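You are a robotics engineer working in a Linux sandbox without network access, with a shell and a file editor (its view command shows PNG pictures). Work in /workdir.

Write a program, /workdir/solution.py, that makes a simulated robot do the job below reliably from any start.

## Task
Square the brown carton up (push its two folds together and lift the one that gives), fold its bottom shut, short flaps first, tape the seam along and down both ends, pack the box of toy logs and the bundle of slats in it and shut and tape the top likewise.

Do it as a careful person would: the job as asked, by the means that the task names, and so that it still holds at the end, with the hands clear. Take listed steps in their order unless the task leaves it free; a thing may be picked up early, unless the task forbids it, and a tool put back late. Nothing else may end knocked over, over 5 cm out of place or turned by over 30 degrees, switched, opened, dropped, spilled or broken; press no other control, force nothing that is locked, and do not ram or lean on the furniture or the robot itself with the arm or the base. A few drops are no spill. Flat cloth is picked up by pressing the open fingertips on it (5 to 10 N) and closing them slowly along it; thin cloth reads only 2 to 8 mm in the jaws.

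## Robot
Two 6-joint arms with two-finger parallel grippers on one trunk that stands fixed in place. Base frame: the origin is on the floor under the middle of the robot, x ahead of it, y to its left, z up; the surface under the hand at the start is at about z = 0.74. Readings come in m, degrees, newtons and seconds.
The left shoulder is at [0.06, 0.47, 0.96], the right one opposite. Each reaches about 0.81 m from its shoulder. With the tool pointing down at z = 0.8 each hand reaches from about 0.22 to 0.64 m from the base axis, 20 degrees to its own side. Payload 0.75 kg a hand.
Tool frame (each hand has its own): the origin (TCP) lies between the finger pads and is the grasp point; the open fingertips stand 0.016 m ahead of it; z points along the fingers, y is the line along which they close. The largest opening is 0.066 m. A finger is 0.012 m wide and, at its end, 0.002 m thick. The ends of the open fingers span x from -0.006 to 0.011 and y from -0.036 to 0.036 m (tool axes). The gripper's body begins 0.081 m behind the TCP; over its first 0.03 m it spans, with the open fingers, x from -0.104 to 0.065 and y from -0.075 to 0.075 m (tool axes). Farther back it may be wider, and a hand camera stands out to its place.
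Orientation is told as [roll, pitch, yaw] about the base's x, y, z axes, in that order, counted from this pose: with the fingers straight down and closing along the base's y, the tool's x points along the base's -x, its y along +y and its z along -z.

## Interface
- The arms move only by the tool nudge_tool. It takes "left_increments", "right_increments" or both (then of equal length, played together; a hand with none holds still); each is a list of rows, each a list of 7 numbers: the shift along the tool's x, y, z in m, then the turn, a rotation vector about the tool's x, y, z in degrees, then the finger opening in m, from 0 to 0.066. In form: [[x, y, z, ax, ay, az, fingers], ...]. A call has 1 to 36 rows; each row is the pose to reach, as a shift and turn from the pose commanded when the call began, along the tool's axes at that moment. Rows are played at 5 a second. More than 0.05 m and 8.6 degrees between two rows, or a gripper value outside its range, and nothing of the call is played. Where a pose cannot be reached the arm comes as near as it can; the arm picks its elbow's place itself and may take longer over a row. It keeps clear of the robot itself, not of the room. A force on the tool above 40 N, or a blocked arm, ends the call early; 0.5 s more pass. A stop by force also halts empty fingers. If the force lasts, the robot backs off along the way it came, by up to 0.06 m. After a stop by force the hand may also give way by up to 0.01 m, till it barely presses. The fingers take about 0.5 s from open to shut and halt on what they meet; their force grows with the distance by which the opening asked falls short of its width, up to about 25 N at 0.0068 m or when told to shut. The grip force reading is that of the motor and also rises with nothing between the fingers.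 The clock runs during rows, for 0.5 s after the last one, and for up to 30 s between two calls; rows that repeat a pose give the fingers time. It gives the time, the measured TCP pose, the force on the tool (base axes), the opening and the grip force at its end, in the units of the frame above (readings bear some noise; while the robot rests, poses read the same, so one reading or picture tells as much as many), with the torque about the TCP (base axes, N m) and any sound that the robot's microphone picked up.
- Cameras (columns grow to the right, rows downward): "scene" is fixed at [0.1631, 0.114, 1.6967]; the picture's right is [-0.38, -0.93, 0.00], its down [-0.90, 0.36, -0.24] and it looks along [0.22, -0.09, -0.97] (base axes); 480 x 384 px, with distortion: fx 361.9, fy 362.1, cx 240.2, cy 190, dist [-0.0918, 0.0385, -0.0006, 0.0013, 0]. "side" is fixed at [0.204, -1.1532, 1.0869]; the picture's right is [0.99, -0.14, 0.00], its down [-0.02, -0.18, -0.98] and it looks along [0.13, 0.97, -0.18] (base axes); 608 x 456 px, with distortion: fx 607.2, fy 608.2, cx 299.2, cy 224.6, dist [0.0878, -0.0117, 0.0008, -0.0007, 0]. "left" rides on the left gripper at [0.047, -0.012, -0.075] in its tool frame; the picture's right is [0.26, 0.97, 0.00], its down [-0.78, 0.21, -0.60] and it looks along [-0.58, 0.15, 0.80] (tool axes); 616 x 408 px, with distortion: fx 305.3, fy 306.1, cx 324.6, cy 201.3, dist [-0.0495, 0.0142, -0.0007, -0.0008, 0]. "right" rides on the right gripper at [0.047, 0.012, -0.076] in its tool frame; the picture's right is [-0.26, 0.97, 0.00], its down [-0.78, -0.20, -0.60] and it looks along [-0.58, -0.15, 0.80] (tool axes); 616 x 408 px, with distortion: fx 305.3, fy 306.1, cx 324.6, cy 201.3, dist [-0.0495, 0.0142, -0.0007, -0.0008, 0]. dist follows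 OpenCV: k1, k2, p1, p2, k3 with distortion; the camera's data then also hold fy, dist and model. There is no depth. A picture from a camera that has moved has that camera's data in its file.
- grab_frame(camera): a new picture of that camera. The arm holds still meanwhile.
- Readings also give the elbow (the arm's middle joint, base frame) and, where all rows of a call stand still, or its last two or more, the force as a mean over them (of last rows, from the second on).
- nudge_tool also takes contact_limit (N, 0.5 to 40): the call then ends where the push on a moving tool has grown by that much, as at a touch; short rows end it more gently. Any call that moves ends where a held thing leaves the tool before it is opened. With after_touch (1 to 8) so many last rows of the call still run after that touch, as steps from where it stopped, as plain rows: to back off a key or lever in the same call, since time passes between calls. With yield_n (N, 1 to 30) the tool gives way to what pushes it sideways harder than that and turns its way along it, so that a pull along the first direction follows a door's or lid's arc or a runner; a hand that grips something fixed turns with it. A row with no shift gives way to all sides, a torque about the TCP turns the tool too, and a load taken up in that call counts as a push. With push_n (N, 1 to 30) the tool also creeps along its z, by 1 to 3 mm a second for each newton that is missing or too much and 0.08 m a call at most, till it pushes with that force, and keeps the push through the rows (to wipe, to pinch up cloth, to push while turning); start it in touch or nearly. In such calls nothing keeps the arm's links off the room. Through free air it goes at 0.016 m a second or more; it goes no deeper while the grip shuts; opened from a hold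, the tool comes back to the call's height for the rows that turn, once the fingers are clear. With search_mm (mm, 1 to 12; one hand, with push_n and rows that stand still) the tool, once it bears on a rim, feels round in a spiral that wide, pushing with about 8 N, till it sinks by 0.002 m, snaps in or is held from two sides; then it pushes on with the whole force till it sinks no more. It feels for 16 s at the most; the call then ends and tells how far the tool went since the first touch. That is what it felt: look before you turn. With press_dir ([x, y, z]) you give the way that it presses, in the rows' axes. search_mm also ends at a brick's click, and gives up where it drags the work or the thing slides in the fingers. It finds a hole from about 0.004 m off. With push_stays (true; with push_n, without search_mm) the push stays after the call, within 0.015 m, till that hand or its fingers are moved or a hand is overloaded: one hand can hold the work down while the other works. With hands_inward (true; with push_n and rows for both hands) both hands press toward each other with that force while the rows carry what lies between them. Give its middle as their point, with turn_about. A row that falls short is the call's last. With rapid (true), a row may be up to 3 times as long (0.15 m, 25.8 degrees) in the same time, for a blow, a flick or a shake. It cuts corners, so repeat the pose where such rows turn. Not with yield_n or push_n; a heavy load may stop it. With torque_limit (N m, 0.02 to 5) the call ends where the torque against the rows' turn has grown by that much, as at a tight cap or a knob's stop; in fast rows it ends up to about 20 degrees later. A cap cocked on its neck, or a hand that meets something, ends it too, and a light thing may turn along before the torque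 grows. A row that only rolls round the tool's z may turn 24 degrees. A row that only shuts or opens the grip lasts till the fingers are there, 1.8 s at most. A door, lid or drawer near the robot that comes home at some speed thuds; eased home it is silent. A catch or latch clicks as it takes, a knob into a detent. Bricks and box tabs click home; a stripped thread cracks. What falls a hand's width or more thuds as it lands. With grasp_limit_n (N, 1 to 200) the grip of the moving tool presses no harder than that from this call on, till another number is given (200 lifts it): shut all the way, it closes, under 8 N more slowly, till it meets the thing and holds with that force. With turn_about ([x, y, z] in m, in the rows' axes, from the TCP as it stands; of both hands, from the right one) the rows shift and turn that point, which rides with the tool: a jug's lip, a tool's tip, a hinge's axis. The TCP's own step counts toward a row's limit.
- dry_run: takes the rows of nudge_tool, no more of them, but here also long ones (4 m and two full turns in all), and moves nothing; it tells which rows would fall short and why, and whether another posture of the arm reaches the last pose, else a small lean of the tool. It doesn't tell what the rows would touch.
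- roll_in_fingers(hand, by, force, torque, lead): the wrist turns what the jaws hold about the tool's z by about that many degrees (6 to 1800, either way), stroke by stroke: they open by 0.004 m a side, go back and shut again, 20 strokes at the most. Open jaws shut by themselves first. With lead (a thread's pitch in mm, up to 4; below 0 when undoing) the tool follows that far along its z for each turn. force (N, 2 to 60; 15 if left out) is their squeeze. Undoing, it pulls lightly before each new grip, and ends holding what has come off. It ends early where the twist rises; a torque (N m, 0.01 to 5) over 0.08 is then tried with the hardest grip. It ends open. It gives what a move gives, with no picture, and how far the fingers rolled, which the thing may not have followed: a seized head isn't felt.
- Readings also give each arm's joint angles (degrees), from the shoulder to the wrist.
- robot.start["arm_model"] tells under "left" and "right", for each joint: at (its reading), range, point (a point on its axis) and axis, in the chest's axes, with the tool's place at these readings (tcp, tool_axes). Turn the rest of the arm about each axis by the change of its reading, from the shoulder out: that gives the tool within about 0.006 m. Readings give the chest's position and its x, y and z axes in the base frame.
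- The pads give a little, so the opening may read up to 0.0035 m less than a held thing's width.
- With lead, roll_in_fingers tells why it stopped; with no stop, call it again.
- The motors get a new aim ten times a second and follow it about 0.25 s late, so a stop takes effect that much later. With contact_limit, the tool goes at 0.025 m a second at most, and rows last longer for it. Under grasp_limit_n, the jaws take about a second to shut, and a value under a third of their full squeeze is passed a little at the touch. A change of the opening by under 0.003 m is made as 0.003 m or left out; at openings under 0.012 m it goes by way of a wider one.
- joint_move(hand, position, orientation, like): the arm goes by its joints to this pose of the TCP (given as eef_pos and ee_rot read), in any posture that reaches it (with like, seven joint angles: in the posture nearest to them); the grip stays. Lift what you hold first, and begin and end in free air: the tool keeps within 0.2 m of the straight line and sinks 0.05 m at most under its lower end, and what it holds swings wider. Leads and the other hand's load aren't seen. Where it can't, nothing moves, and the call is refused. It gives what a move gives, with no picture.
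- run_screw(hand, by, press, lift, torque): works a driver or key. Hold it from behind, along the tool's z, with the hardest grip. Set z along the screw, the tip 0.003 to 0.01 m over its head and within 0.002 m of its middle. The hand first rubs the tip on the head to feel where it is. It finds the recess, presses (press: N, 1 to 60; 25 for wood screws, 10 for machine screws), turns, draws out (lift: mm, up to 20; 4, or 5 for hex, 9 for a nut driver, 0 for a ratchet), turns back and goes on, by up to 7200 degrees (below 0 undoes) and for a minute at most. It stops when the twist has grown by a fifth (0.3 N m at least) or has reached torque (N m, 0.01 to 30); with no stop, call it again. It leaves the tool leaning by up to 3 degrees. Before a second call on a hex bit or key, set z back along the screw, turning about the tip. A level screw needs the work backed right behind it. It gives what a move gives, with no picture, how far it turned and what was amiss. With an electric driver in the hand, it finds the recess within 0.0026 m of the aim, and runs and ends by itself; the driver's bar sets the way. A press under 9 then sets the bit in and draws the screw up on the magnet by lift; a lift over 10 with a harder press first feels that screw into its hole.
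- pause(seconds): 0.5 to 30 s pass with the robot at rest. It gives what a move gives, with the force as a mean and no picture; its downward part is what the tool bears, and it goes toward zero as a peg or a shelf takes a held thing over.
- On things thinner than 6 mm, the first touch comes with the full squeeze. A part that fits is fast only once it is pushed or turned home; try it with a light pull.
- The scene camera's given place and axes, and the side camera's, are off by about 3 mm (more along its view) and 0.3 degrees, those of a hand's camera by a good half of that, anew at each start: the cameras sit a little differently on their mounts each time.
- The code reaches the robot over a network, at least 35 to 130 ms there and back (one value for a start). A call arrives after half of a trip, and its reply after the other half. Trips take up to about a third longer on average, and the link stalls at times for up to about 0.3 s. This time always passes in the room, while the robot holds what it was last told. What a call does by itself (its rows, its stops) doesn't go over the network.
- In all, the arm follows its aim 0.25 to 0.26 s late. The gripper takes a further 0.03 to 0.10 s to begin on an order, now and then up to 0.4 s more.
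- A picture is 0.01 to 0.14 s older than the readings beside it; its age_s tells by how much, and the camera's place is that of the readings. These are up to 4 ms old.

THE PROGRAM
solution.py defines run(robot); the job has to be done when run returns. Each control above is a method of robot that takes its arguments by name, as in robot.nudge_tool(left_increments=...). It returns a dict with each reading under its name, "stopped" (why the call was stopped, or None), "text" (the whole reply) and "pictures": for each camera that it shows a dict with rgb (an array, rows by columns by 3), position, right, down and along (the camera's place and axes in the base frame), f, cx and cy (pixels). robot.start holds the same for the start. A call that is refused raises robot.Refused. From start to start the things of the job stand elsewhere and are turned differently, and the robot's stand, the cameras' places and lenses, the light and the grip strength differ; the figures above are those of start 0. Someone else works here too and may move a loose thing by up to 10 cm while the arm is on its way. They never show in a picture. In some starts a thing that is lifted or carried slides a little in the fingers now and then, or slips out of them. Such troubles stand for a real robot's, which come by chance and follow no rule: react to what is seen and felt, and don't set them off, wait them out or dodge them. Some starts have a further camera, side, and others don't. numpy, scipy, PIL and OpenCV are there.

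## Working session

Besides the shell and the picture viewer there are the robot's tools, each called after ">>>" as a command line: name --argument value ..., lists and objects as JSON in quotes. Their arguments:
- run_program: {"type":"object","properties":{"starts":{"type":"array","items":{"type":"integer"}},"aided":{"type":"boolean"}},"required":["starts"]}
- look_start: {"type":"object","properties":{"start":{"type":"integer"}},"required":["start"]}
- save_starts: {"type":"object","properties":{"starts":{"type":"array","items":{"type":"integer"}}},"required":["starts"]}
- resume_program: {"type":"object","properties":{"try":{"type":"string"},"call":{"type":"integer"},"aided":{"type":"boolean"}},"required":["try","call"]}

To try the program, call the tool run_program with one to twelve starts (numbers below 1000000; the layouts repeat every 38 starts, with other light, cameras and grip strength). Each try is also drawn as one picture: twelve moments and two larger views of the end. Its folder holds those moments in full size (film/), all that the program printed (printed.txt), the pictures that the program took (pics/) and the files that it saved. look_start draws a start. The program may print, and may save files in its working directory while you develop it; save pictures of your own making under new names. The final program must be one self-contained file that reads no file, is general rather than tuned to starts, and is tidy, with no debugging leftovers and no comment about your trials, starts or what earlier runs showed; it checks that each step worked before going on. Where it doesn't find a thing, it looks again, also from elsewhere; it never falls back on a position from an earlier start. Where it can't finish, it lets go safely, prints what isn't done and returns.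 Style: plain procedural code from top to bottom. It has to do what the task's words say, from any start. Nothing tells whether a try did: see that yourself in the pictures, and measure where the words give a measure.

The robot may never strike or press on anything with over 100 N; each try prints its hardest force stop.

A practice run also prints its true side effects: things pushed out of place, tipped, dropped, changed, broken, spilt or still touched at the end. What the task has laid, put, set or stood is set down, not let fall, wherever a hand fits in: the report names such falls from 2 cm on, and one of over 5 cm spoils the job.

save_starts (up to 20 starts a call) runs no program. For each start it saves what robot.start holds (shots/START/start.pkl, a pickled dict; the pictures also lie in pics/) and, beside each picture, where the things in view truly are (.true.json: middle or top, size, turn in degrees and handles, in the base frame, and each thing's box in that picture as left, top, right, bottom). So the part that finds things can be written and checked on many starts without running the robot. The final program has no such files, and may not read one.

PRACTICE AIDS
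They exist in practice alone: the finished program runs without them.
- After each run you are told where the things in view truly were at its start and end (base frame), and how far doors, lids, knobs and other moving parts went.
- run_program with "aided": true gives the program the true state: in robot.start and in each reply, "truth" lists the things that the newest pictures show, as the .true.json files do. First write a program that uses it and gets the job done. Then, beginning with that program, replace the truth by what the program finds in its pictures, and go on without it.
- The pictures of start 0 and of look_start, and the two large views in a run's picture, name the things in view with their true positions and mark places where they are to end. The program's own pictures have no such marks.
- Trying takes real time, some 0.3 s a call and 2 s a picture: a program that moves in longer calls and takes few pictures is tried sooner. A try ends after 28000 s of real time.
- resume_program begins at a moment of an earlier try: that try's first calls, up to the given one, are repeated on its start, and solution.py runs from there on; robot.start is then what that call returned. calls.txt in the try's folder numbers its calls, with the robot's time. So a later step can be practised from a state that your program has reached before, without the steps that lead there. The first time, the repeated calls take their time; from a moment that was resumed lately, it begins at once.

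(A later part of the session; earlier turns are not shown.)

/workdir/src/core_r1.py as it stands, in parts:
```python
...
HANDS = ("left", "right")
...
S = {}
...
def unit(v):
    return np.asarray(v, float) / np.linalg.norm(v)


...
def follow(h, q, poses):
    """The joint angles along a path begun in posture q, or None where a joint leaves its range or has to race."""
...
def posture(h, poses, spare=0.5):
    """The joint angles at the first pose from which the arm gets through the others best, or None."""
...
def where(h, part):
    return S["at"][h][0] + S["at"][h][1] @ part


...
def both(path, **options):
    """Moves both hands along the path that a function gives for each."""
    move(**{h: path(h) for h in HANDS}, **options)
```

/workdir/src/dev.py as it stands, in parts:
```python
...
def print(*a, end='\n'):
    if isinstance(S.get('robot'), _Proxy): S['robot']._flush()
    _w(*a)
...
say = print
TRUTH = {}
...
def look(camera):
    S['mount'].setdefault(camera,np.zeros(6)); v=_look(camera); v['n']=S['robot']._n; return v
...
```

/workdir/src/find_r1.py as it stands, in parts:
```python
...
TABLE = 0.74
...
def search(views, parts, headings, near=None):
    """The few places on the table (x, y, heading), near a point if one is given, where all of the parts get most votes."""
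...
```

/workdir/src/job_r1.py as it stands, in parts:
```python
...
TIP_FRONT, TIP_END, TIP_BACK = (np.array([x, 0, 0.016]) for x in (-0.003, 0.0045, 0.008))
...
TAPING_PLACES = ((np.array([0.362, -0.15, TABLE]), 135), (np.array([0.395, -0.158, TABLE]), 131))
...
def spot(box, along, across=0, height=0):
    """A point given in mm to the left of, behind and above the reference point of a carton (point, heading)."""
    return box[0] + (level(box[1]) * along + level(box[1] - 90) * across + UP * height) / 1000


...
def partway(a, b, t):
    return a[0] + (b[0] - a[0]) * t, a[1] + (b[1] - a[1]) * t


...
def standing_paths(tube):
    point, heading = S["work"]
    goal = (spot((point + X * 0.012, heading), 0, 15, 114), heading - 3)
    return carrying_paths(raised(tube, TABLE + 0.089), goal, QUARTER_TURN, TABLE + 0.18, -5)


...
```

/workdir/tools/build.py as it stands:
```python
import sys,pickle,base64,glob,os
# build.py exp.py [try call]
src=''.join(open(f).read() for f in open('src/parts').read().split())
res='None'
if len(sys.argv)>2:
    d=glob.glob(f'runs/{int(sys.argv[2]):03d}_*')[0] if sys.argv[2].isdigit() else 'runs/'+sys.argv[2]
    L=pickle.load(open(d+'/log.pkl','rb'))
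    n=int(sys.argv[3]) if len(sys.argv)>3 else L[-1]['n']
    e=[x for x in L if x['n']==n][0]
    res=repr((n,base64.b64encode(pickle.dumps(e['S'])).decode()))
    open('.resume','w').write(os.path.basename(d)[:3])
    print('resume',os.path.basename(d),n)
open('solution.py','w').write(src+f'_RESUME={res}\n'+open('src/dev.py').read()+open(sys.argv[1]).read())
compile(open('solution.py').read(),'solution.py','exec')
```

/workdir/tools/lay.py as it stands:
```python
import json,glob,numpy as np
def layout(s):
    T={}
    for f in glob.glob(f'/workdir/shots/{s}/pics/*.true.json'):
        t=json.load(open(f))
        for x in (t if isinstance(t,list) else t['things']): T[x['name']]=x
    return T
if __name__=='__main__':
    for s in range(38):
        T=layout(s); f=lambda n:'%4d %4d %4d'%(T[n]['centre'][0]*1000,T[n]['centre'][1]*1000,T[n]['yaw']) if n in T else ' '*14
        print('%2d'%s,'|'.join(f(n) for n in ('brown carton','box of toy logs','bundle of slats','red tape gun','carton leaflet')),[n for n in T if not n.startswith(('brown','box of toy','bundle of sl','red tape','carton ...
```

>>> run_program --starts '[86]' --aided true

```text
start 86: the program ran to its end; ended at 199 s after 120 calls; force stops 0; side effects: none; picture: runs/118_start86/film.png
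truly, at the start (base frame, m): brown carton middle [0.487, -0.06, 0.742], turned -90.0 degrees; box of toy logs middle [0.408, 0.164, 0.761], turned -151.0 degrees; brown carton inside top [0.447, -0.06, 0.813], turned -90.0 degrees; bundle of slats middle [0.603, 0.158, 0.755], turned 6.0 degrees; brown carton back bottom flap middle [0.406, -0.2, 0.751], turned to 0.0 degrees (shut 90.0, open 0.0); brown carton front bottom flap middle [0.406, -0.06, 0.742], turned to 0.0 degrees (shut 90.0, open 0.0); brown carton left bottom flap middle [0.41, -0.025, 0.748], turned to 0.0 degrees (shut 90.0, open 0.0); brown carton back wall middle [0.487, -0.2, 0.751], turned to 178.0 degrees (shut 90.0, open 0.0); brown carton left wall middle [0.487, -0.025, 0.748], turned to 2.0 degrees (shut 90.0, open 0.0); brown carton back top flap middle [0.568, -0.2, 0.751], turned to 0.0 degrees (shut 90.0, open 0.0); brown carton front top flap middle [0.568, -0.06, 0.742], turned to 0.0 degrees (shut 90.0, open 0.0); brown carton left top flap middle [0.564, -0.025, 0.748], turned to 0.0 degrees (shut 90.0, open 0.0); red tape gun middle [0.506, -0.415, 0.769], turned 0.0 degrees
truly, at the end (base frame, m): brown carton middle [0.421, -0.189, 0.742], turned 68.0 degrees; box of toy logs middle [0.424, 0.14, 0.761], turned -155.0 degrees; brown carton inside top [0.458, -0.204, 0.813], turned 68.0 degrees; bundle of slats middle [0.603, 0.158, 0.755], turned 6.0 degrees; brown carton back bottom flap middle [0.512, -0.18, 0.879], turned to -1.0 degrees (shut 90.0, open 0.0); brown carton left bottom flap middle [0.461, -0.298, 0.811], turned to -1.3 degrees (shut 90.0, open 0.0); brown carton back wall middle [0.437, -0.15, 0.879], turned to 107.7 degrees (shut 90.0, open 0.0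); brown carton left wall middle [0.39, -0.269, 0.811], turned to 72.3 degrees (shut 90.0, open 0.0); red tape gun middle [0.506, -0.415, 0.769], turned 0.0 degrees; brown carton back top flap middle [0.361, -0.12, 0.879], turned to -0.3 degrees (shut 90.0, open 0.0); brown carton left top flap middle [0.317, -0.241, 0.811], turned to -1.2 degrees (shut 90.0, open 0.0)
truly, parts that move: brown carton back bottom flap turns from 90 (shut) to 0 (open) degrees: 0 at the start, -1 to 0.2 on the way, -1 at the end; brown carton front bottom flap turns from 90 (shut) to 0 (open) degrees: 0 at the start, 0 to 1.2 on the way, 0.8 at the end; brown carton left bottom flap turns from 90 (shut) to 0 (open) degrees: 0 at the start, -1.3 to 0.4 on the way, -1.3 at the end; brown carton back wall turns from 90 (shut) to 0 (open) degrees: 178 at the start, 45 to 178 on the way, 107.7 at the end; brown carton left wall turns from 90 (shut) to 0 (open) degrees: 2 at the start, 2 to 135 on the way, 72.3 at the end; brown carton back top flap turns from 90 (shut) to 0 (open) degrees: 0 at the start, -0.3 to 0.1 on the way, -0.3 at the end; brown carton front top flap turns from 90 (shut) to 0 (open) degrees: 0 at the start, 0 to 1.2 on the way, 1.2 at the end; brown carton left top flap turns from 90 (shut) to 0 (open) degrees: 0 at the start, -1.3 to 0 on the way, -1.2 at the end
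```

```bash
cd /workdir && sed -n '/== square_up/,$p' runs/118_start86/log.txt | cut -c1-230 | head -90
```

```text
(no output)
```

View /workdir/v/f86.png

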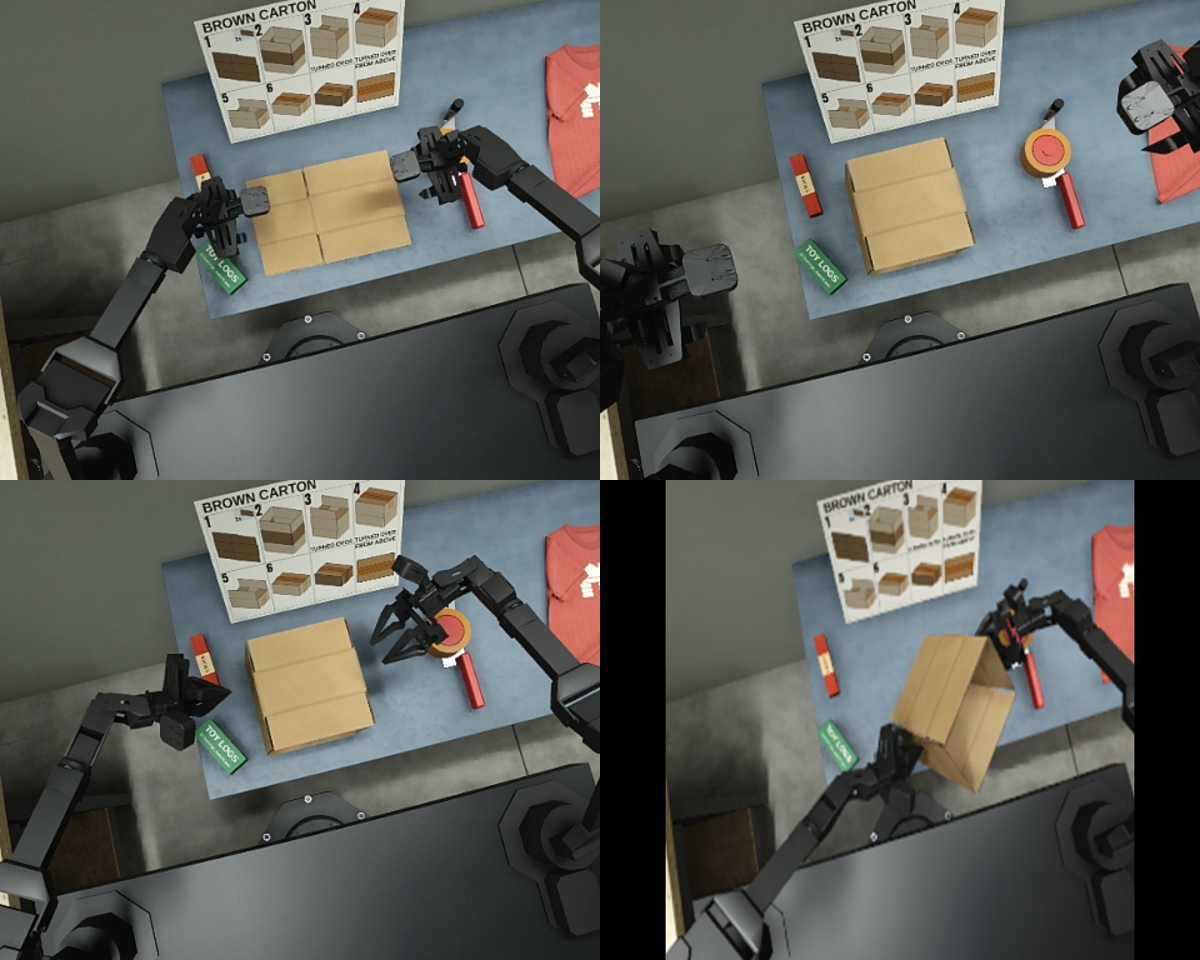

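```bash
cd /workdir && grep -n '' runs/118_start86/log.txt | sed -n '/open_tube/,$p' | cut -c1-250 | sed -n '14,75p'; echo; sed -n '/-- carry/,$p' runs/115_start10/log.txt | cut -c1-250; grep 'FIND carton0' runs/115_start10/log.txt | tail -1
```

```text
48:#54 t79 | l [482 85 755] e[2 -4 6] a0.7 F[-1 1 9] w54.3
49:  TABLE {'right': np.float64(2.5), 'left': np.float64(-3.0)}
50:#55 t80 | l [481 83 755] e[1 0 2] a0.3 F[-9 8 2] w53.8 | r [481 -290 764] e[-1 0 -1] a0.3 F[-9 -3 3] w56.2
51:#56 t81 | l [482 77 755] e[2 1 2] a0.4 F[11 1 -5] w53.8 | r [481 -285 764] e[0 -1 0] a0.5 F[-1 -9 0] w56.2
52:#57 t84 | l [481 78 755] e[2 0 1] a0.4 F[13 2 -5] w53.8 | r [483 -277 809] e[1 2 3] a0.3 F[9 -7 -3] w56.2
53:#58 t91 | l [482 45 775] e[2 5 -7] a0.7 F[10 -6 -7] w53.8 | r [483 -198 899] e[1 -4 2] a0.3 F[-11 -9 19] w55.9
54:#59 t94 | l [479 117 926] e[0 1 -1] a0.5 F[6 -4 -3] w64.0
55:#60 t100 | r [488 -102 843] e[7 -16 -7] a1.8 F[-13 -13 10] w56.4
56:#61 t105 | r [482 -244 895] e[0 0 0] a0.1 F[11 4 -1] w56.2
57:#62 t106 | r [482 -260 951] e[0 0 0] a0.3 F[-2 0 -6] w56.2
58:#63 t109 | l [360 271 1179] e[0 1 -1] a0.2 F[-1 1 -6] w64.0
59:#64 t110 | r [459 -390 1150] e[-1 0 0] a0.1 F[-12 -2 -9] w66.0
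60:  FIND carton162 pics 65-67 [96/1/56 93/0/43 87/1/24] 1.5s -> None || bb=0 lb=0 rb=0 lw=82 | C[476 -45 813] y92 logs[ 424  140  761 -155    0]
61:  FIND carton0 pics 65-67 [95/1/0 92/2/4 84/3/13] 0.3s -> [478 -35] y94 w84 f[] err[2 0] 3.1 || bb=0 lb=0 rb=0 lw=82 | C[476 -45 813] y92
62:  FIND logs pics 65-67 [86/4/0 84/2/0 0/0/0] -> [422 139] y26 err[-2 -1] 1.0
63:  FIND slats pics 65-67 [86/2/0 88/0/0 15/0/4] -> [602 159] y7 err[-1  1] 0.7
64:  FIND gun pics 65-67 [81/2/0 80/3/0 23/11/0] -> [ 414 -431] y0 err[2 1] 0.2
65:-- carry
66:#68 t117 | l [463 105 989] e[-2 0 9] a1.1 F[-9 5 -1] w64.0
67:#69 t118 | l [463 106 989] e[-2 0 9] a1.0 F[-5 2 1] w0.0
68:#70 t121 | r [497 -190 978] e[0 0 1] a0.3 F[2 0 3] w66.0
69:  READY [ 2 -4] -1.0
70:#74 t124 | l [465 105 841] e[0 0 0] a0.3 F[1 0 3] w0.0 | r [497 -190 839] e[-1 0 1] a0.2 F[-13 -4  4] w66.0
71:#75 t126 | l [470 80 842] e[3 1 2] a0.3 F[-10 19  4] w0.0 | r [498 -165 839] e[2 -2 1] a0.3 F[-13 -18  4] w66.0
72:#76 t133 | l [339 -50 931] e[0 -1 0] a0.2 F[-8 13 2] w0.0 | r [488 -247 926] e[0 1 1] a0.9 F[4 -7 -4] w66.0
73:#77 t137 | l [322 -28 863] e[-1 0 -1] a0.3 F[5 -8 -6] w0.0 | r [505 -270 859] e[0 0 1] a0.3 F[-10  1  2] w66.0
74:#78 t139 | l [322 -30 1005] e[-1 -2 -1] a0.3 F[0 0 -6] w0.0 | r [506 -270 1000] e[1 -1 0] a0.3 F[-2 0 -5] w66.0
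75:#79 t143 | l [357 271 1184] e[-3 1 4] a0.8 F[-8  5 -10] w0.0
76:#80 t144 | l [356 271 1184] e[-4 1 4] a0.8 F[-6 4 -6] w66.0
77:#81 t144 | l [357 271 1184] e[-3 1 4] a0.8 F[-5 4 -7] w66.0
78:#82 t150 | r [460 -390 1151] e[0 0 1] a0.2 F[14 2 10] w66.0
79:  FIND carton162 pics 83-85 [94/1/55 84/1/44 77/0/28] 1.6s -> None || bb=0 fb=1 lb=0 rb=1 | C[ 354 -202  810] y162
80:#86 t153 | l [357 271 1185] e[-3 1 5] a0.8 F[-4 2 -3] w66.0
81:  FIND carton0 pics 87-89 [98/0/22 88/1/23 75/1/9] 0.4s -> [ 361 -208] y71 w92 f[] err[ 30 -14] 88.7 || bb=0 fb=1 lb=0 rb=1 | C[ 354 -202  810] y162
82:#90 t154 | l [357 271 1185] e[-3 1 5] a0.8 F[-3 2 -3] w66.0
83:  FIND logs pics 91-93 [88/3/0 82/3/0 79/13/6] -> [423 140] y25 err[-1  0] 0.1
84:#94 t155 | l [357 271 1185] e[-3 1 5] a0.8 F[-3 2 -3] w66.0
85:  FIND slats pics 95-97 [87/1/0 87/1/0 61/11/3] -> [603 159] y6 err[0 1] 0.4
86:#98 t156 | l [357 271 1185] e[-3 1 5] a0.8 F[-3 1 -1] w66.0
87:  FIND gun pics 99-101 [80/2/0 22/3/0 0/10/0] -> [ 414 -431] y0 err[2 1] 0.2
88:-- carry
89:#102 t162 | l [406 -64 994] e[-2 0 14] a1.3 F[-7 8 -1] w66.0
90:#103 t163 | l [406 -64 994] e[-2 0 13] a1.2 F[-12 10 -1] w0.0
91:#104 t166 | r [321 -347 979] e[0 0 1] a0.3 F[2 -1 4] w66.0
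92:  READY [ 0 -9] -2.7
93:#108 t169 | l [408 -64 841] e[0 -1 1] a0.3 F[2 -2 2] w0.0 | r [320 -348 839] e[0 0 1] a0.4 F[-4 1 4] w66.0
94:#109 t171 | l [387 -98 845] e[-12 -9  4] a1.0 F[-6 12 3] w0.0 | r [330 -319 839] e[1 3 1] a0.3 F[-8 -4 4] w66.0
95:#110 t178 | l [346 -50 935] e[6 0 4] a0.8 F[6 -7 -4] w0.0 | r [480 -237 923] e[-8 11 -1] a1.5 F[-11 -1  2] w65.8
96:#111 t182 | l [322 -28 864] e[-1 0 -1] a0.2 F[6 -8 -6] w0.0 | r [505 -270 858] e[0 0 0] a0.4 F[-10  0  3] w66.0
97:#112 t184 | l [322 -29 1005] e[-1 -1 0] a0.5 F[-1 0 -5] w0.0 | r [506 -271 1000] e[1 -1 0] a0.4 F[-1 0 -4] w66.0
98:#113 t187 | l [359 270 1179] e[-1 0 -1] a0.3 F[-4 2 -7] w0.0
99:#114 t188 | l [358 271 1181] e[-2 1 1] a0.2 F[-6 3 -8] w65.8
100:#115 t194 | r [460 -390 1151] e[0 0 1] a0.2 F[14 1 10] w66.0
101:  FIND carton162 pics 116-118 [95/2/31 85/3/16 87/0/66] 1.5s -> None || bb=-1 fb=1 lb=-1 lt=-1 lw=72 | C[ 429 -169  810] y68
102:  FIND carton0 pics 116-118 [95/0/2 87/3/4 89/0/9] 0.4s -> [ 426 -188] y68 w106 f[] err[5 1] 0.2 || bb=-1 fb=1 lb=-1 lt=-1 lw=72 | C[ 429 -169  810] y68
103:  FIND logs pics 116-118 [87/3/0 83/3/0 58/4/6] -> [422 140] y25 err[-2  0] 0.3
104:  FIND slats pics 116-118 [86/1/0 88/0/0 61/12/4] -> [602 159] y6 err[-1  1] 0.3
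105:  FIND gun pics 116-118 [81/1/0 46/1/0 8/9/0] -> [ 414 -431] y0 err[2 1] 0.0
106:-- carry
107:Trouble the left hand can't reach [ 0.487 -0.029  0.98 ] and go on from there
108:-- let_go
109:#119 t197 | r [461 -393 1165] e[0 -1 0] a0.2 F[-14 -1 -12] w66.0

-- carry
#68 t116 | l [453 55 989] e[-2 -1 9] a1.1 F[-9 5 0] w65.0
#69 t117 | l [454 55 990] e[-2 0 10] a1.1 F[-6 4 0] w0.0
#70 t120 | r [477 -241 977] e[1 0 0] a0.3 F[3 -1 3] w66.1
  READY [2 1] -1.4
#74 t123 | l [455 56 840] e[-1 1 0] a0.5 F[1 1 4] w0.0 | r [475 -238 840] e[-1 3 2] a0.3 F[-12 -1  4] w66.1
#75 t125 | l [458 30 842] e[2 2 1] a0.5 F[-8 20 5] w0.0 | r [477 -216 839] e[2 -2 1] a0.3 F[-12 -16  5] w66.1
#76 t132 | l [339 -50 930] e[0 0 -1] a0.2 F[-7 10 0] w0.0 | r [488 -247 926] e[0 1 2] a1.0 F[4 -8 -3] w66.1
#77 t136 | l [321 -29 864] e[-1 0 -1] a0.2 F[5 -7 -5] w0.0 | r [505 -269 860] e[0 0 2] a0.2 F[-10  1  2] w66.1
#78 t137 | l [322 -29 1005] e[-1 0 -1] a0.4 F[0 -1 -5] w0.0 | r [504 -270 1000] e[-1 -1 0] a0.5 F[-2 0 -4] w66.1
== square_up
#79 t141 | l [358 272 1184] e[-2 2 4] a0.9 F[-7 4 -8] w0.0
#80 t142 | l [357 272 1185] e[-3 2 5] a0.6 F[-6 5 -7] w66.1
#81 t143 | l [357 272 1185] e[-3 2 5] a0.7 F[-5 4 -6] w66.1
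#82 t149 | r [461 -389 1151] e[1 1 1] a0.1 F[14 1 9] w66.1
  FIND carton162 pics 83-85 [83/5/0 91/3/4 92/2/2] 1.6s -> [459 -91] y139 w77 f[ 0 -2  4] err[4 2] -0.7 || bb=0 fb=0 lb=0 rb=0 lw=76 | C[455 -94 856] y140
DONE
  FIND carton0 pics 65-67 [94/1/0 94/1/6 92/2/10] 0.3s -> [464 -85] y92 w84 f[] err[1 1] 1.8 || bb=0 lb=0 rb=0 | C[463 -94 814] y90
```

```bash
cd /workdir && ls -d runs/*_start10 runs/*_start48 | tail -8; for d in $(ls -d runs/*_start10 runs/*_start48 | awk -F'[/_]' '$2>=95' ); do echo $d; [ -f $d/log.txt ] && (grep -m1 -B5 -A18 -- '-- carry' $d/log.txt | grep 'FIND carton\|^#' | sed -n '1p;5,9p;14,16p' | cut -c1-190); done; python3 - <<'E'
import glob,re
for d in sorted(glob.glob('runs/1*')):
    try: L=open(d+'/log.txt').read().split('\n')
    except: continue
    i=next((k for k,l in enumerate(L) if l.startswith('-- carry')),None)
    if i is None: continue
    a=[x for x in L[:i] if 'FIND carton0' in x]; b=next((x for x in L[i:] if 'FIND carton162' in x),None)
    if not a or not b: continue
    print(d[5:],re.search(r'-> (.*?) f\[',a[-1]).group(1),'=>',re.search(r'-> (None|.*? w\d+)',b).group(1), end=' ; ')
E
```

```text
runs/067_start10
runs/089_start10
runs/096_start10
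runs/097_start10
runs/098_start10
runs/103_start48
runs/115_start10
runs/096_start10
runs/097_start10
  FIND carton162 pics 50-52 [95/2/41 93/0/49 87/1/23] 1.3s -> None || bb=0 rb=-0 | C[ 493 -109  814] y92 leaflet[ 791 -130  873  -90    0]
#55 t98 | r [512 -257 979] e[-1 -1 0] a0.4 F[4 0 4] w65.8
#59 t101 | l [487 43 839] e[0 3 -1] a0.3 F[1 -1 3] w0.0 | r [511 -254 840] e[-1 2 0] a0.5 F[-12 -2  3] w65.8
#60 t103 | l [490 15 842] e[2 2 1] a0.4 F[-10 19  3] w0.0 | r [512 -231 839] e[1 -2 -1] a0.3 F[-5 -14  3] w66.1
#61 t110 | l [334 -36 928] e[0 -1 -2] a0.3 F[2 -4 -6] w0.0 | r [481 -236 924] e[1 0 1] a0.9 F[3 -7 -4] w66.1
#62 t114 | l [316 -14 863] e[-2 0 -2] a0.1 F[4 -7 -5] w0.0 | r [497 -257 857] e[0 0 -1] a0.4 F[-10 -1  4] w65.8
#67 t126 | r [460 -389 1151] e[0 1 1] a0.1 F[14 1 10] w65.8
  FIND carton162 pics 68-70 [85/2/0 93/2/0 94/2/1] 1.6s -> [ 396 -131] y139 w65 f[ 0 -2  4] err[3 1] -1.5 || bb=0 fb=0 lb=0 rb=-0 | C[ 394 -132  856] y140
  FIND carton162 pics 68-70 [85/2/0 93/2/0 94/2/1] 1.6s -> [ 396 -131] y139 w65 f[ 0 -2  4] err[3 1] -1.5 || bb=0 fb=0 lb=0 rb=-0 | C[ 394 -132  856] y140
runs/098_start10
  FIND carton162 pics 71-73 [88/1/0 92/3/0 94/1/3] 1.7s -> [ 400 -127] y141 w62 f[-1 -2  4] err[2 2] -1.1 || bb=0 fb=0 lb=0 rb=-0 | C[ 398 -129  856] y142 logs[ 408  164  761 -151    0] slat
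#80 t139 | l [284 -28 865] e[-4 1 2] a0.5 F[-1 -1 4] w0.0 | r [510 -220 867] e[-1 1 1] a0.1 F[4 1 3] w65.8
#81 t141 | l [308 -47 865] e[-1 -1 2] a0.7 F[-14 15  3] w0.0 | r [492 -205 866] e[3 -1 0] a0.6 F[22 -5 -3] w65.8
#82 t144 | l [313 -66 865] e[-5 -3 3] a0.4 F[-14 19  4] w0.0 | r [478 -248 866] e[4 0 0] a1.6 F[-1 -10  3] w66.1
#83 t146 | l [299 -43 863] e[-1 0 0] a0.4 F[4 -9 -6] w0.0 | r [492 -267 866] e[0 1 0] a0.2 F[-16 -2  1] w65.8
#84 t148 | l [299 -44 1004] e[-1 -1 -1] a0.3 F[0 -1 -4] w0.0 | r [492 -268 1009] e[0 0 0] a0.1 F[-5 -1 -5] w65.8
  FIND carton162 pics 88-90 [85/2/0 92/3/1 91/3/0] 1.3s -> [ 381 -134] y137 w86 f[ 1 -1  3] err[3 1] 0.0 || bb=0 fb=0 lb=0 rb=-0 ft=1 | C[ 378 -135  856] y137
runs/103_start48
  FIND carton162 pics 64-66 [95/2/46 91/3/59 95/1/41] 1.2s -> None || bb=0 rb=0 | C[472 -98 814] y80
#69 t122 | r [459 -246 976] e[-1 -1 -2] a0.6 F[2 -1 3] w65.9
#73 t124 | l [496 51 840] e[-3 1 -1] a0.6 F[-7 4 2] w0.0 | r [461 -244 838] e[1 1 0] a0.2 F[-10 -2  3] w65.9
#74 t127 | l [498 25 842] e[4 2 1] a0.5 F[-9 18 3] w0.0 | r [464 -219 837] e[-1 -1 -1] a0.3 F[-10 -13  4] w65.9
#75 t134 | l [340 -50 928] e[0 0 -2] a0.1 F[2 -3 -1] w0.0 | r [486 -246 926] e[-2 3 1] a0.8 F[4 -5 -4] w65.9
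#76 t138 | l [323 -29 864] e[0 -1 -1] a0.2 F[4 -8 -5] w0.0 | r [504 -269 860] e[-1 0 1] a0.5 F[-10  1  2] w65.9
  FIND carton162 pics 81-83 [90/2/5 93/3/0 93/2/0] 1.6s -> [ 401 -148] y138 w73 f[ 1 -3  3] err[ 4 -1] -0.4 || bb=0 fb=0 lb=0 rb=0 | C[ 397 -147  856] y139
  FIND carton162 pics 81-83 [90/2/5 93/3/0 93/2/0] 1.6s -> [ 401 -148] y138 w73 f[ 1 -3  3] err[ 4 -1] -0.4 || bb=0 fb=0 lb=0 rb=0 | C[ 397 -147  856] y139
runs/115_start10
  FIND carton162 pics 65-67 [97/0/42 94/2/40 96/0/25] 1.3s -> None || bb=0 lb=0 rb=0 | C[463 -94 814] y90
#70 t120 | r [477 -241 977] e[1 0 0] a0.3 F[3 -1 3] w66.1
#74 t123 | l [455 56 840] e[-1 1 0] a0.5 F[1 1 4] w0.0 | r [475 -238 840] e[-1 3 2] a0.3 F[-12 -1  4] w66.1
#75 t125 | l [458 30 842] e[2 2 1] a0.5 F[-8 20 5] w0.0 | r [477 -216 839] e[2 -2 1] a0.3 F[-12 -16  5] w66.1
#76 t132 | l [339 -50 930] e[0 0 -1] a0.2 F[-7 10 0] w0.0 | r [488 -247 926] e[0 1 2] a1.0 F[4 -8 -3] w66.1
#77 t136 | l [321 -29 864] e[-1 0 -1] a0.2 F[5 -7 -5] w0.0 | r [505 -269 860] e[0 0 2] a0.2 F[-10  1  2] w66.1
#82 t149 | r [461 -389 1151] e[1 1 1] a0.1 F[14 1 9] w66.1
  FIND carton162 pics 83-85 [83/5/0 91/3/4 92/2/2] 1.6s -> [459 -91] y139 w77 f[ 0 -2  4] err[4 2] -0.7 || bb=0 fb=0 lb=0 rb=0 lw=76 | C[455 -94 856] y140
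101_start19 [ 448 -120] y92 w82 => [ 364 -152] y136 w89 ; 101_start9 [415 -82] y80 w84 => [ 367 -150] y135 w86 ; 102_start21 [ 394 -134] y69 w83 => [ 370 -148] y135 w88 ; 102_start22 [ 388 -181] y89 w82 => [ 369 -150] y135 w89 ; 102_start23 [467 -46] y94 w85 => [ 364 -150] y136 w87 ; 102_start24 [454 -92] y80 w84 => None ; 102_start25 [ 441 -120] y76 w83 => [ 370 -149] y134 w89 ; 102_start26 [ 443 -109] y80 w84 => [ 365 -150] y135 w87 ; 102_start27 [ 373 -121] y87 w84 => [ 364 -152] y136 w87 ; 102_start28 [ 387 -127] y87 w83 => [ 367 -150] y137 w85 ; 102_start29 [426 -26] y105 w84 => [ 364 -151] y136 w87 ; 102_start30 [441 -44] y78 w84 => [ 365 -152] y136 w86 ; 102_start31 [461 -89] y82 w82 => [ 363 -154] y136 w88 ; 102_start33 [ 407 -136] y71 w84 => [ 367 -152] y134 w89 ; 103_start24 [455 -92] y81 w84 => None ; 103_start25 [ 443 -119] y77 w83 => [ 369 -149] y135 w88 ; 103_start34 [459 -89] y89 w81 => [ 368 -152] y136 w85 ; 103_start35 [ 420 -144] y80 w82 => [ 364 -151] y135 w88 ; 103_start36 [385  -6] y89 w80 => [ 365 -152] y135 w88 ; 103_start37 [ 360 -143] y81 w84 => [ 367 -148] y136 w86 ; 103_start47 [414 -84] y80 w86 => [ 367 -151] y135 w86 ; 103_start48 [478 -90] y80 w84 => [ 401 -148] y138 w73 ; 103_start51 [ 408 -130] y103 w83 => [ 366 -150] y135 w87 ; 103_start57 [ 444 -103] y94 w80 => [ 364 -153] y134 w88 ; 103_start58 [464 -66] y72 w84 => [ 392 -153] y135 w85 ; 103_start70 [ 409 -153] y92 w85 => [ 401 -158] y134 w85 ; 104_start38 [393 -76] y80 w84 => [ 366 -151] y135 w89 ; 104_start39 [ 371 -105] y95 w81 => [ 369 -150] y135 w87 ; 104_start40 [459  -8] y80 w82 => [ 363 -152] y137 w85 ; 104_start41 [ 446 -107] y81 w84 => [ 366 -151] y135 w88 ; 104_start42 [ 449 -122] y77 w83 => [ 367 -150] y135 w88 ; 104_start43 [ 418 -118] y89 w83 => [ 366 -150] y135 w88 ; 104_start44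 [368 -48] y97 w82 => [ 366 -152] y135 w87 ; 104_start45 [ 433 -146] y91 w83 => [ 366 -148] y137 w84 ; 104_start46 [396 -59] y87 w86 => [ 367 -150] y135 w88 ; 104_start49 [ 379 -123] y84 w84 => [ 365 -149] y136 w86 ; 104_start50 [ 449 -115] y79 w84 => [ 368 -150] y135 w89 ; 104_start52 [ 436 -118] y79 w81 => [ 366 -149] y136 w87 ; 107_start69 [468 -38] y80 w79 => [ 364 -151] y134 w89 ; 107_start74 [383 -42] y89 w84 => [ 365 -151] y135 w89 ; 109_start69 [ 469 -100] y79 w83 => [ 364 -152] y135 w90 ; 110_start17 [ 428 -111] y82 w83 => [ 366 -151] y135 w87 ; 110_start18 [431 -89] y75 w82 => [ 368 -152] y137 w85 ; 110_start34 [461 -96] y89 w82 => [ 368 -151] y136 w86 ; 110_start36 [389 -41] y87 w82 => [ 364 -123] y135 w88 ; 110_start39 [ 372 -113] y95 w82 => [ 369 -151] y136 w85 ; 110_start40 [452 -20] y81 w83 => [ 363 -151] y137 w85 ; 110_start5 [432 -87] y79 w82 => [ 366 -153] y135 w88 ; 110_start69 [ 439 -115] y80 w82 => [ 365 -152] y135 w89 ; 115_start10 [464 -85] y92 w84 => [459 -91] y139 w77 ; 115_start17 [ 424 -108] y81 w84 => [ 365 -152] y136 w86 ; 115_start20 [463 -64] y72 w84 => [ 391 -157] y133 w86 ; 115_start32 [ 427 -118] y92 w82 => [ 400 -161] y132 w87 ; 115_start34 [ 457 -115] y88 w84 => [ 368 -151] y136 w85 ; 115_start39 [ 368 -115] y81 w83 => [ 369 -151] y135 w88 ; 115_start5 [ 418 -122] y89 w84 => [ 364 -151] y137 w87 ; 115_start69 [474 -43] y81 w82 => [ 366 -150] y135 w88 ; 116_start12 [ 434 -114] y79 w84 => [ 367 -151] y136 w87 ; 116_start19 [ 445 -119] y91 w83 => [ 365 -151] y136 w88 ; 116_start31 [417 -98] y83 w80 => [ 366 -153] y135 w87 ; 116_start5 [416 -79] y89 w81 => [ 365 -151] y135 w88 ; 116_start69 [466 -55] y80 w81 => [ 365 -150] y135 w90 ; 116_start9 [417 -80] y79 w84 => [ 367 -150] y135 w86 ; 118_start86 [478 -35] y94 w84 => None ; 
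```

```bash
cd /workdir && cat tools/env.py | head -30; cat > /tmp/jp.py <<'E'
exec(open('/workdir/tools/env.py').read())
np.set_printoptions(precision=0,suppress=True,linewidth=200)
def test(tag,x,y,hd,far,full=False):
    S['work']=partway(*TAPING_PLACES,far)
    tube=(np.array([x/1000,y/1000,TABLE]),hd)
    P=standing_paths((spot(tube,-8),hd))
    out=[]
    for h in HANDS:
        q=posture(h,P[h]); 
        if q is None: out.append('none'); continue
        w=follow(h,q,P[h][:4]); w=follow(h,w[-1],P[h][3:-4])
        out.append('%s step %s minq5 %.0f minelbow %.0f'%(h,np.abs(np.diff(w,axis=0)).max(0),np.abs(w[:,4]).min(),w[:,2].min()))
        if full: print(w[::2])
    print(tag,*out,sep=' | ')
test('86 bad',478,-35,94,1,True)
test('10 bad',464,-85,92,1)
test('48 73',478,-90,80,1)
test('32 ok',427,-118,92,1,True)
test('70 ok',409,-153,92,1)
test('20 ok',463,-64,72,.75)
test('23 ok',467,-46,94,0)
test('69 ok',474,-43,81,0)
test('24 ?',454,-92,80,0)
E
python3 /tmp/jp.py; sed -n '/-- carry/,$p' runs/103_start24/log.txt | head -30 | cut -c1-200
```

```text
import sys,pickle,os,numpy as np
sys.path.insert(0,'/workdir/tools')
from lay import layout
np.set_printoptions(precision=3,suppress=True,linewidth=200)
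G=globals()
exec(''.join(open('/workdir/'+f).read() for f in open('/workdir/src/parts').read().split()))
class R0: start=pickle.load(open('/workdir/shots/2/start.pkl','rb'))
def setup(n):
    begin(R0); T={**layout(2),'red tape gun':layout(8)['red tape gun'],**layout(n)}
    if os.path.exists('/workdir/tools/extra.pkl'): T.update(pickle.load(open('/workdir/tools/extra.pkl','rb')).get(n,{}))
    t=T['carton leaflet']; ax=turn(UP,t['yaw']+90)@LEAFLET_AXES
    S['things']['leaflet']=[(np.array(t['centre'])+ax[:,2]*-0.02,ax,np.array([.44,.33,.1]))]
    for name in SIZES: note_thing(name,(np.array(T[name]['centre']),T[name]['yaw']))
    note_thing(GUN,(np.array(T['red tape gun']['handles'][0]),T['red tape gun']['yaw']))
    S['work']=(np.array([0.362,-0.138,TABLE]),134); S['gun']=GUN_HANGING; S['misses']=0; S['packing']=PACKING_PLACES[0]
    t=T['brown carton']; return T,(np.array([*t['centre'][:2],0.74]),t['yaw']%180)
def mm(v): return np.round(np.asarray(v)*1000).astype(int)
def near(points):
    d={n:min((np.abs((points-c)@a)-s/2).max(1).min() for c,a,s in B) for n,B in S['things'].items()}; k=min(d,key=d.get); return '%s%d'%(k[-5:],d[k]*1000)
def room(h,path):
    q=posture(h,path,-1)
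    if q is None: return 'X'
    w=follow(h,q,path); m=np.minimum(w-JOINT_LOW,JOINT_HIGH-w).min(0); P=[forward(h,x) for x in w]; pts=hand_points(P)
    return 'q%d:%d v%d span%d deck%d'%(m.argmin()+1,m.min(),np.abs(np.diff(w,axis=0)).max(),606-1000*max(np.linalg.norm(p-HAND*R[:,2]-shoulder(h)) for p,R in P),np.maximum(pts[:,0]-0.175,pts[:,2]-0.83).min()*1000)
-- carry
#63 t110 | l [473 45 994] e[0 -2 14] a1.6 F[-1 0 2] w64.6
#64 t112 | l [473 46 992] e[0 -1 12] a1.3 F[-2 0 2] w0.0
#65 t114 | r [439 -246 980] e[0 1 2] a0.4 F[2 0 4] w64.0
  READY [ -8 -11] 7.5
Trouble: the carton has been moved
-- let_go
#69 t117 | r [443 -261 1060] e[1 0 0] a0.3 F[-1 2 -5] w64.0
#70 t119 | l [476  61 1061] e[0 1 1] a0.2 F[0 -1 -4] w0.0
== square_up
#71 t123 | l [363 268 1173] e[3 -2 -7] a0.7 F[1 -2 -3] w0.0
#72 t124 | l [362 267 1174] e[2 -3 -6] a0.6 F[2 -2 -3] w65.8
#73 t125 | l [362 268 1174] e[2 -2 -6] a0.6 F[2 -1 -1] w65.8
#74 t128 | r [460 -390 1150] e[0 0 0] a0.3 F[0 -1 -3] w64.0
  FIND carton162 pics 75-77 [97/0/40 97/0/44 97/0/34] 1.4s -> None || bb=0 lb=0 rb=-0 | C[ 448 -112  814] y80
  FIND carton0 pics 75-77 [93/0/0 92/3/5 93/2/1] 0.3s -> [455 -93] y81 w84 f[] err[ 5 12] 0.9 || bb=0 lb=0 rb=-0 | C[ 448 -112  814] y80
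  FIND logs pics 75-77 [75/10/0 81/5/0 34/3/0] -> [314 132] y2 err[-2  4] 0.5
  FIND slats pics 75-77 [74/10/0 89/0/0 11/0/0] -> [543 139] y1 err[1 9] 1.2
  FIND gun pics 75-77 [79/4/0 80/1/0 45/0/0] -> [ 374 -423] y3 err[12  9] 3.5
-- carry
#78 t134 | l [472 47 991] e[-2 -1 10] a1.1 F[-10  5  0] w65.8
#79 t136 | l [473 47 991] e[-2 0 10] a1.1 F[-7 3 1] w0.0
#80 t139 | r [439 -247 979] e[1 0 1] a0.4 F[2 0 4] w64.0
  READY [ -8 -11] 7.3
#84 t142 | l [474 48 840] e[0 1 0] a0.2 F[2 0 2] w0.0 | r [437 -246 841] e[-1 1 3] a0.1 F[-9 -2 5] w64.0
#85 t144 | l [472 22 842] e[2 1 1] a0.3 F[-6 18 4] w0.0 | r [443 -222 840] e[1 -1 2] a0.4 F[-11 -15  5] w64.1
#86 t151 | l [305 -47 930] e[0 -1 -1] a0.1 F[-6 9 0] w0.0 | r [466 -236 926] e[1 0 1] a0.8 F[6 -8 -4] w64.1
#87 t155 | l [287 -27 865] e[0 0 0] a0.3 F[4 -7 -5] w0.0 | r [483 -256 860] e[0 0 1] a0.3 F[-10  1  3] w64.0
#88 t157 | l [287 -27 1007] e[-1 -1 1] a0.4 F[1 -1 -5] w0.0 | r [482 -257 998] e[-1 -1 -1] a0.1 F[-2 1 -5] w64.0
== square_upTraceback (most recent call last):
  File "/tmp/jp.py", line 15, in <module>
    test('86 bad',478,-35,94,1,True)
    ~~~~^^^^^^^^^^^^^^^^^^^^^^^^^^^^
  File "/tmp/jp.py", line 9, in test
    q=posture(h,P[h]);
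  File "<string>", line 267, in posture
  File "<string>", line 125, in inverse
  File "<string>", line 177, in within
KeyError: 'offset'
```

```bash
cd /workdir && sed -i 's/^np.set_printoptions(precision=0/begin(R0); np.set_printoptions(precision=0/' /tmp/jp.py && python3 /tmp/jp.py
```

```text
[[  30.   39.   94.  -97.  -44.   15.]
 [  29.   35.   94.  -99.  -46.   20.]
 [  29.   31.   94. -102.  -47.   24.]
 [  31.   28.   95. -101.  -45.   26.]
 [  35.   26.   99.  -96.  -39.   25.]
 [  39.   26.  100.  -93.  -35.   25.]
 [  43.   25.  101.  -90.  -32.   25.]
 [  47.   25.  101.  -88.  -28.   24.]
 [  52.   26.   99.  -86.  -24.   25.]]
[[ 15.  56.  68.  66.  86. -79.]
 [ 15.  52.  68.  66.  87. -75.]
 [ 15.  48.  68.  66.  89. -72.]
 [ 14.  47.  69.  69.  91. -69.]
 [ 13.  48.  72.  74.  93. -66.]
 [ 11.  48.  75.  78.  94. -63.]
 [ 10.  48.  79.  82.  95. -59.]
 [  9.  47.  84.  85.  94. -55.]
 [  8.  46.  88.  87.  93. -50.]
 [  7.  44.  91.  88.  92. -45.]
 [  6.  42.  94.  88.  89. -38.]
 [  5.  39.  96.  86.  86. -31.]
 [  5.  37.  97.  83.  83. -22.]
 [  4.  35.  97.  78.  80. -13.]
 [  5.  32.  95.  72.  77.  -3.]]
86 bad | left step [2. 2. 2. 3. 3. 2.] minq5 23 minelbow 93 | right step [1. 2. 2. 4. 2. 5.] minq5 76 minelbow 68
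10 bad | left step [2. 2. 2. 3. 3. 2.] minq5 23 minelbow 87 | right step [1. 2. 2. 4. 2. 5.] minq5 76 minelbow 80
48 73 | left step [3. 3. 6. 5. 6. 2.] minq5 23 minelbow 63 | right step [1. 3. 2. 4. 2. 5.] minq5 75 minelbow 94
[[  41.   41.   90.  -94.  -38.   20.]
 [  41.   37.   90.  -97.  -39.   24.]
 [  41.   33.   90. -100.  -40.   29.]
 [  41.   31.   91. -100.  -38.   31.]
 [  44.   29.   94.  -95.  -33.   29.]
 [  46.   27.   97.  -91.  -29.   28.]
 [  48.   27.   98.  -89.  -27.   27.]
 [  50.   26.   99.  -87.  -26.   26.]
 [  53.   26.   99.  -86.  -24.   26.]]
[[  7.  44.  93.  63.  85. -93.]
 [  7.  39.  94.  63.  86. -89.]
 [  7.  35.  94.  63.  89. -85.]
 [  6.  34.  93.  65.  91. -81.]
 [  5.  37.  93.  69.  94. -78.]
 [  4.  39.  94.  74.  96. -73.]
 [  3.  40.  95.  77.  97. -68.]
 [  3.  41.  97.  81.  97. -63.]
 [  3.  41.  99.  83.  96. -57.]
 [  2.  40. 100.  85.  94. -50.]
 [  2.  39. 101.  85.  91. -42.]
 [  2.  37. 102.  84.  88. -34.]
 [  2.  35. 101.  82.  84. -25.]
 [  3.  33.  99.  78.  80. -15.]
 [  4.  32.  96.  72.  77.  -4.]]
32 ok | left step [1. 2. 2. 3. 3. 2.] minq5 23 minelbow 90 | right step [1. 2. 2. 4. 2. 6.] minq5 76 minelbow 93
70 ok | left step [1. 2. 2. 3. 3. 3.] minq5 23 minelbow 86 | right step [1. 3. 2. 3. 2. 6.] minq5 76 minelbow 94
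20 ok | left step [3. 4. 8. 6. 7. 2.] minq5 22 minelbow 57 | right step [1. 3. 3. 4. 3. 6.] minq5 66 minelbow 95
23 ok | left step [3. 2. 3. 4. 4. 2.] minq5 20 minelbow 95 | right step [1. 2. 2. 3. 2. 5.] minq5 77 minelbow 73
69 ok | left step [3. 3. 6. 5. 6. 2.] minq5 20 minelbow 75 | right step [1. 2. 2. 4. 2. 5.] minq5 72 minelbow 93
24 ? | left step [3. 3. 6. 5. 6. 2.] minq5 20 minelbow 71 | right step [1. 3. 2. 4. 3. 5.] minq5 74 minelbow 97
```

```bash
cd /workdir && cat > exp/s4.py <<'E'
def experiment(robot):
    tube=(np.array([0.478,-0.035,TABLE]),94.0)
    P=standing_paths((spot(tube,-75/np.tan(np.radians(84))),94.0))
    def rep(tag):
        look('scene'); look('right'); T=TRUTH
        try:
            f,b,l,r=(np.array(T['brown carton'+k]['centre']) for k in ('',' back wall',' left wall',' right wall'))
            ft=np.array(T['brown carton back top flap']['centre']); ax=unit(ft-b); u=unit(l-r); n=np.cross(u,ax); w=unit(b-f)
            A=np.linalg.inv(np.array([u,ax,w]).T)
            L=where('left',TIP_END); R=[where('right',TIP_END+Y*s*0.034) for s in (-1,1)]
            say('   >>',tag,'wall %.0f'%(180-T['brown carton back wall']['now']),'L',np.round(1000*A@(L-l)),'R',*[np.round(1000*A@(x-r)) for x in R],'ax',np.round(ax,2))
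        except KeyError as e: say('   >>',tag,'missing',e, T.get('brown carton back wall',{}).get('now'))
    rep('before')
    both(lambda h: P[h][2:4], step=0.005); rep('clamped')
    for k in range(4,17,2):
        both(lambda h: P[h][max(4,k-1):k+1], step=0.012, swing=5); rep(k)
    both(lambda h: P[h][-4], step=0.006); rep('down')
E
python3 tools/build.py exp/s4.py 118_start86 74; grep -n "def look\|TRUTH" src/dev.py | head
```

```text
resume 118_start86 74
11:TRUTH = {}
19:            TRUTH['_new'] = sorted(set([t['name'] for t in r['truth']] + (TRUTH.get('_new', []) if s._last == 'grab_frame' else [])))
20:            for t in r['truth']: TRUTH[t['name']] = t
64:    for n in sorted(TRUTH['_new'],key=lambda n:n.split()[-2:][::-1]):
65:        if n.endswith('flap') or n.endswith('left wall'): o+=' '+''.join(w[0] for w in n.split()[2:4])+'=%.0f'%TRUTH[n]['now']
68:    if not TRUTH: return say(tag)
75:    N=TRUTH.get('_new',[]); g=lambda n,k='centre':np.array(TRUTH[n][k],float)
86:        if n in TRUTH:
87:            t=TRUTH[n]; v=np.array([*mm(t['centre']),t['yaw'],t['tilt']]).astype(int)
93:def look(camera):
```

>>> resume_program --try "118_start86" --call 74 --aided true

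```text
start 86: the program ran to its end; ended at 141 s after 29 calls; force stops 0; side effects: order carton right is still touched; order carton left is still touched; picture: runs/119_start86/film.png
truly, at the start (base frame, m): brown carton middle [0.487, -0.06, 0.742], turned -90.0 degrees; box of toy logs middle [0.408, 0.164, 0.761], turned -151.0 degrees; brown carton inside top [0.447, -0.06, 0.813], turned -90.0 degrees; bundle of slats middle [0.603, 0.158, 0.755], turned 6.0 degrees; brown carton back bottom flap middle [0.406, -0.2, 0.751], turned to 0.0 degrees (shut 90.0, open 0.0); brown carton front bottom flap middle [0.406, -0.06, 0.742], turned to 0.0 degrees (shut 90.0, open 0.0); brown carton left bottom flap middle [0.41, -0.025, 0.748], turned to 0.0 degrees (shut 90.0, open 0.0); brown carton back wall middle [0.487, -0.2, 0.751], turned to 178.0 degrees (shut 90.0, open 0.0); brown carton left wall middle [0.487, -0.025, 0.748], turned to 2.0 degrees (shut 90.0, open 0.0); brown carton back top flap middle [0.568, -0.2, 0.751], turned to 0.0 degrees (shut 90.0, open 0.0); brown carton front top flap middle [0.568, -0.06, 0.742], turned to 0.0 degrees (shut 90.0, open 0.0); brown carton left top flap middle [0.564, -0.025, 0.748], turned to 0.0 degrees (shut 90.0, open 0.0); red tape gun middle [0.506, -0.415, 0.769], turned 0.0 degrees
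truly, at the end (base frame, m): brown carton middle [0.331, -0.201, 0.857], turned -45.0 degrees; box of toy logs middle [0.424, 0.139, 0.761], turned -154.0 degrees; brown carton inside top [0.382, -0.151, 0.897], turned -45.0 degrees; bundle of slats middle [0.603, 0.158, 0.755], turned 6.0 degrees; brown carton right wall middle [0.465, -0.235, 0.858], turned to 80.7 degrees (shut 90.0, open 0.0); brown carton left wall middle [0.315, -0.083, 0.856], turned to 80.7 degrees (shut 90.0, open 0.0); brown carton left bottom flap middle [0.314, -0.083, 0.934], turned to 0.0 degrees (shut 90.0, open 0.0); brown carton right bottom flap middle [0.464, -0.235, 0.935], turned to 0.0 degrees (shut 90.0, open 0.0); brown carton right top flap middle [0.465, -0.236, 0.78], turned to 0.0 degrees (shut 90.0, open 0.0); brown carton left top flap middle [0.315, -0.083, 0.779], turned to 0.0 degrees (shut 90.0, open 0.0); brown carton back wall middle [0.448, -0.117, 0.857], turned to 99.3 degrees (shut 90.0, open 0.0); brown carton back bottom flap middle [0.447, -0.117, 0.939], turned to 0.0 degrees (shut 90.0, open 0.0); brown carton back top flap middle [0.448, -0.118, 0.776], turned to 0.0 degrees (shut 90.0, open 0.0); brown carton front bottom flap middle [0.331, -0.201, 0.938], turned to 0.2 degrees (shut 90.0, open 0.0); brown carton front top flap middle [0.333, -0.201, 0.776], turned to 2.2 degrees (shut 90.0, open 0.0); red tape gun middle [0.506, -0.415, 0.769], turned 0.0 degrees
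truly, parts that move: brown carton back bottom flap turns from 90 (shut) to 0 (open) degrees: 0 at the start, 0 to 0 on the way, 0 at the end; brown carton front bottom flap turns from 90 (shut) to 0 (open) degrees: 0 at the start, 0 to 0.2 on the way, 0.2 at the end; brown carton left bottom flap turns from 90 (shut) to 0 (open) degrees: 0 at the start, 0 to 0 on the way, 0 at the end; brown carton back wall turns from 90 (shut) to 0 (open) degrees: 178 at the start, 45 to 178 on the way, 99.3 at the end; brown carton left wall turns from 90 (shut) to 0 (open) degrees: 2 at the start, 2 to 135 on the way, 80.7 at the end; brown carton back top flap turns from 90 (shut) to 0 (open) degrees: 0 at the start, 0 to 0 on the way, 0 at the end; brown carton front top flap turns from 90 (shut) to 0 (open) degrees: 0 at the start, 0 to 2.2 on the way, 2.2 at the end; brown carton left top flap turns from 90 (shut) to 0 (open) degrees: 0 at the start, 0 to 0 on the way, 0 at the end
```

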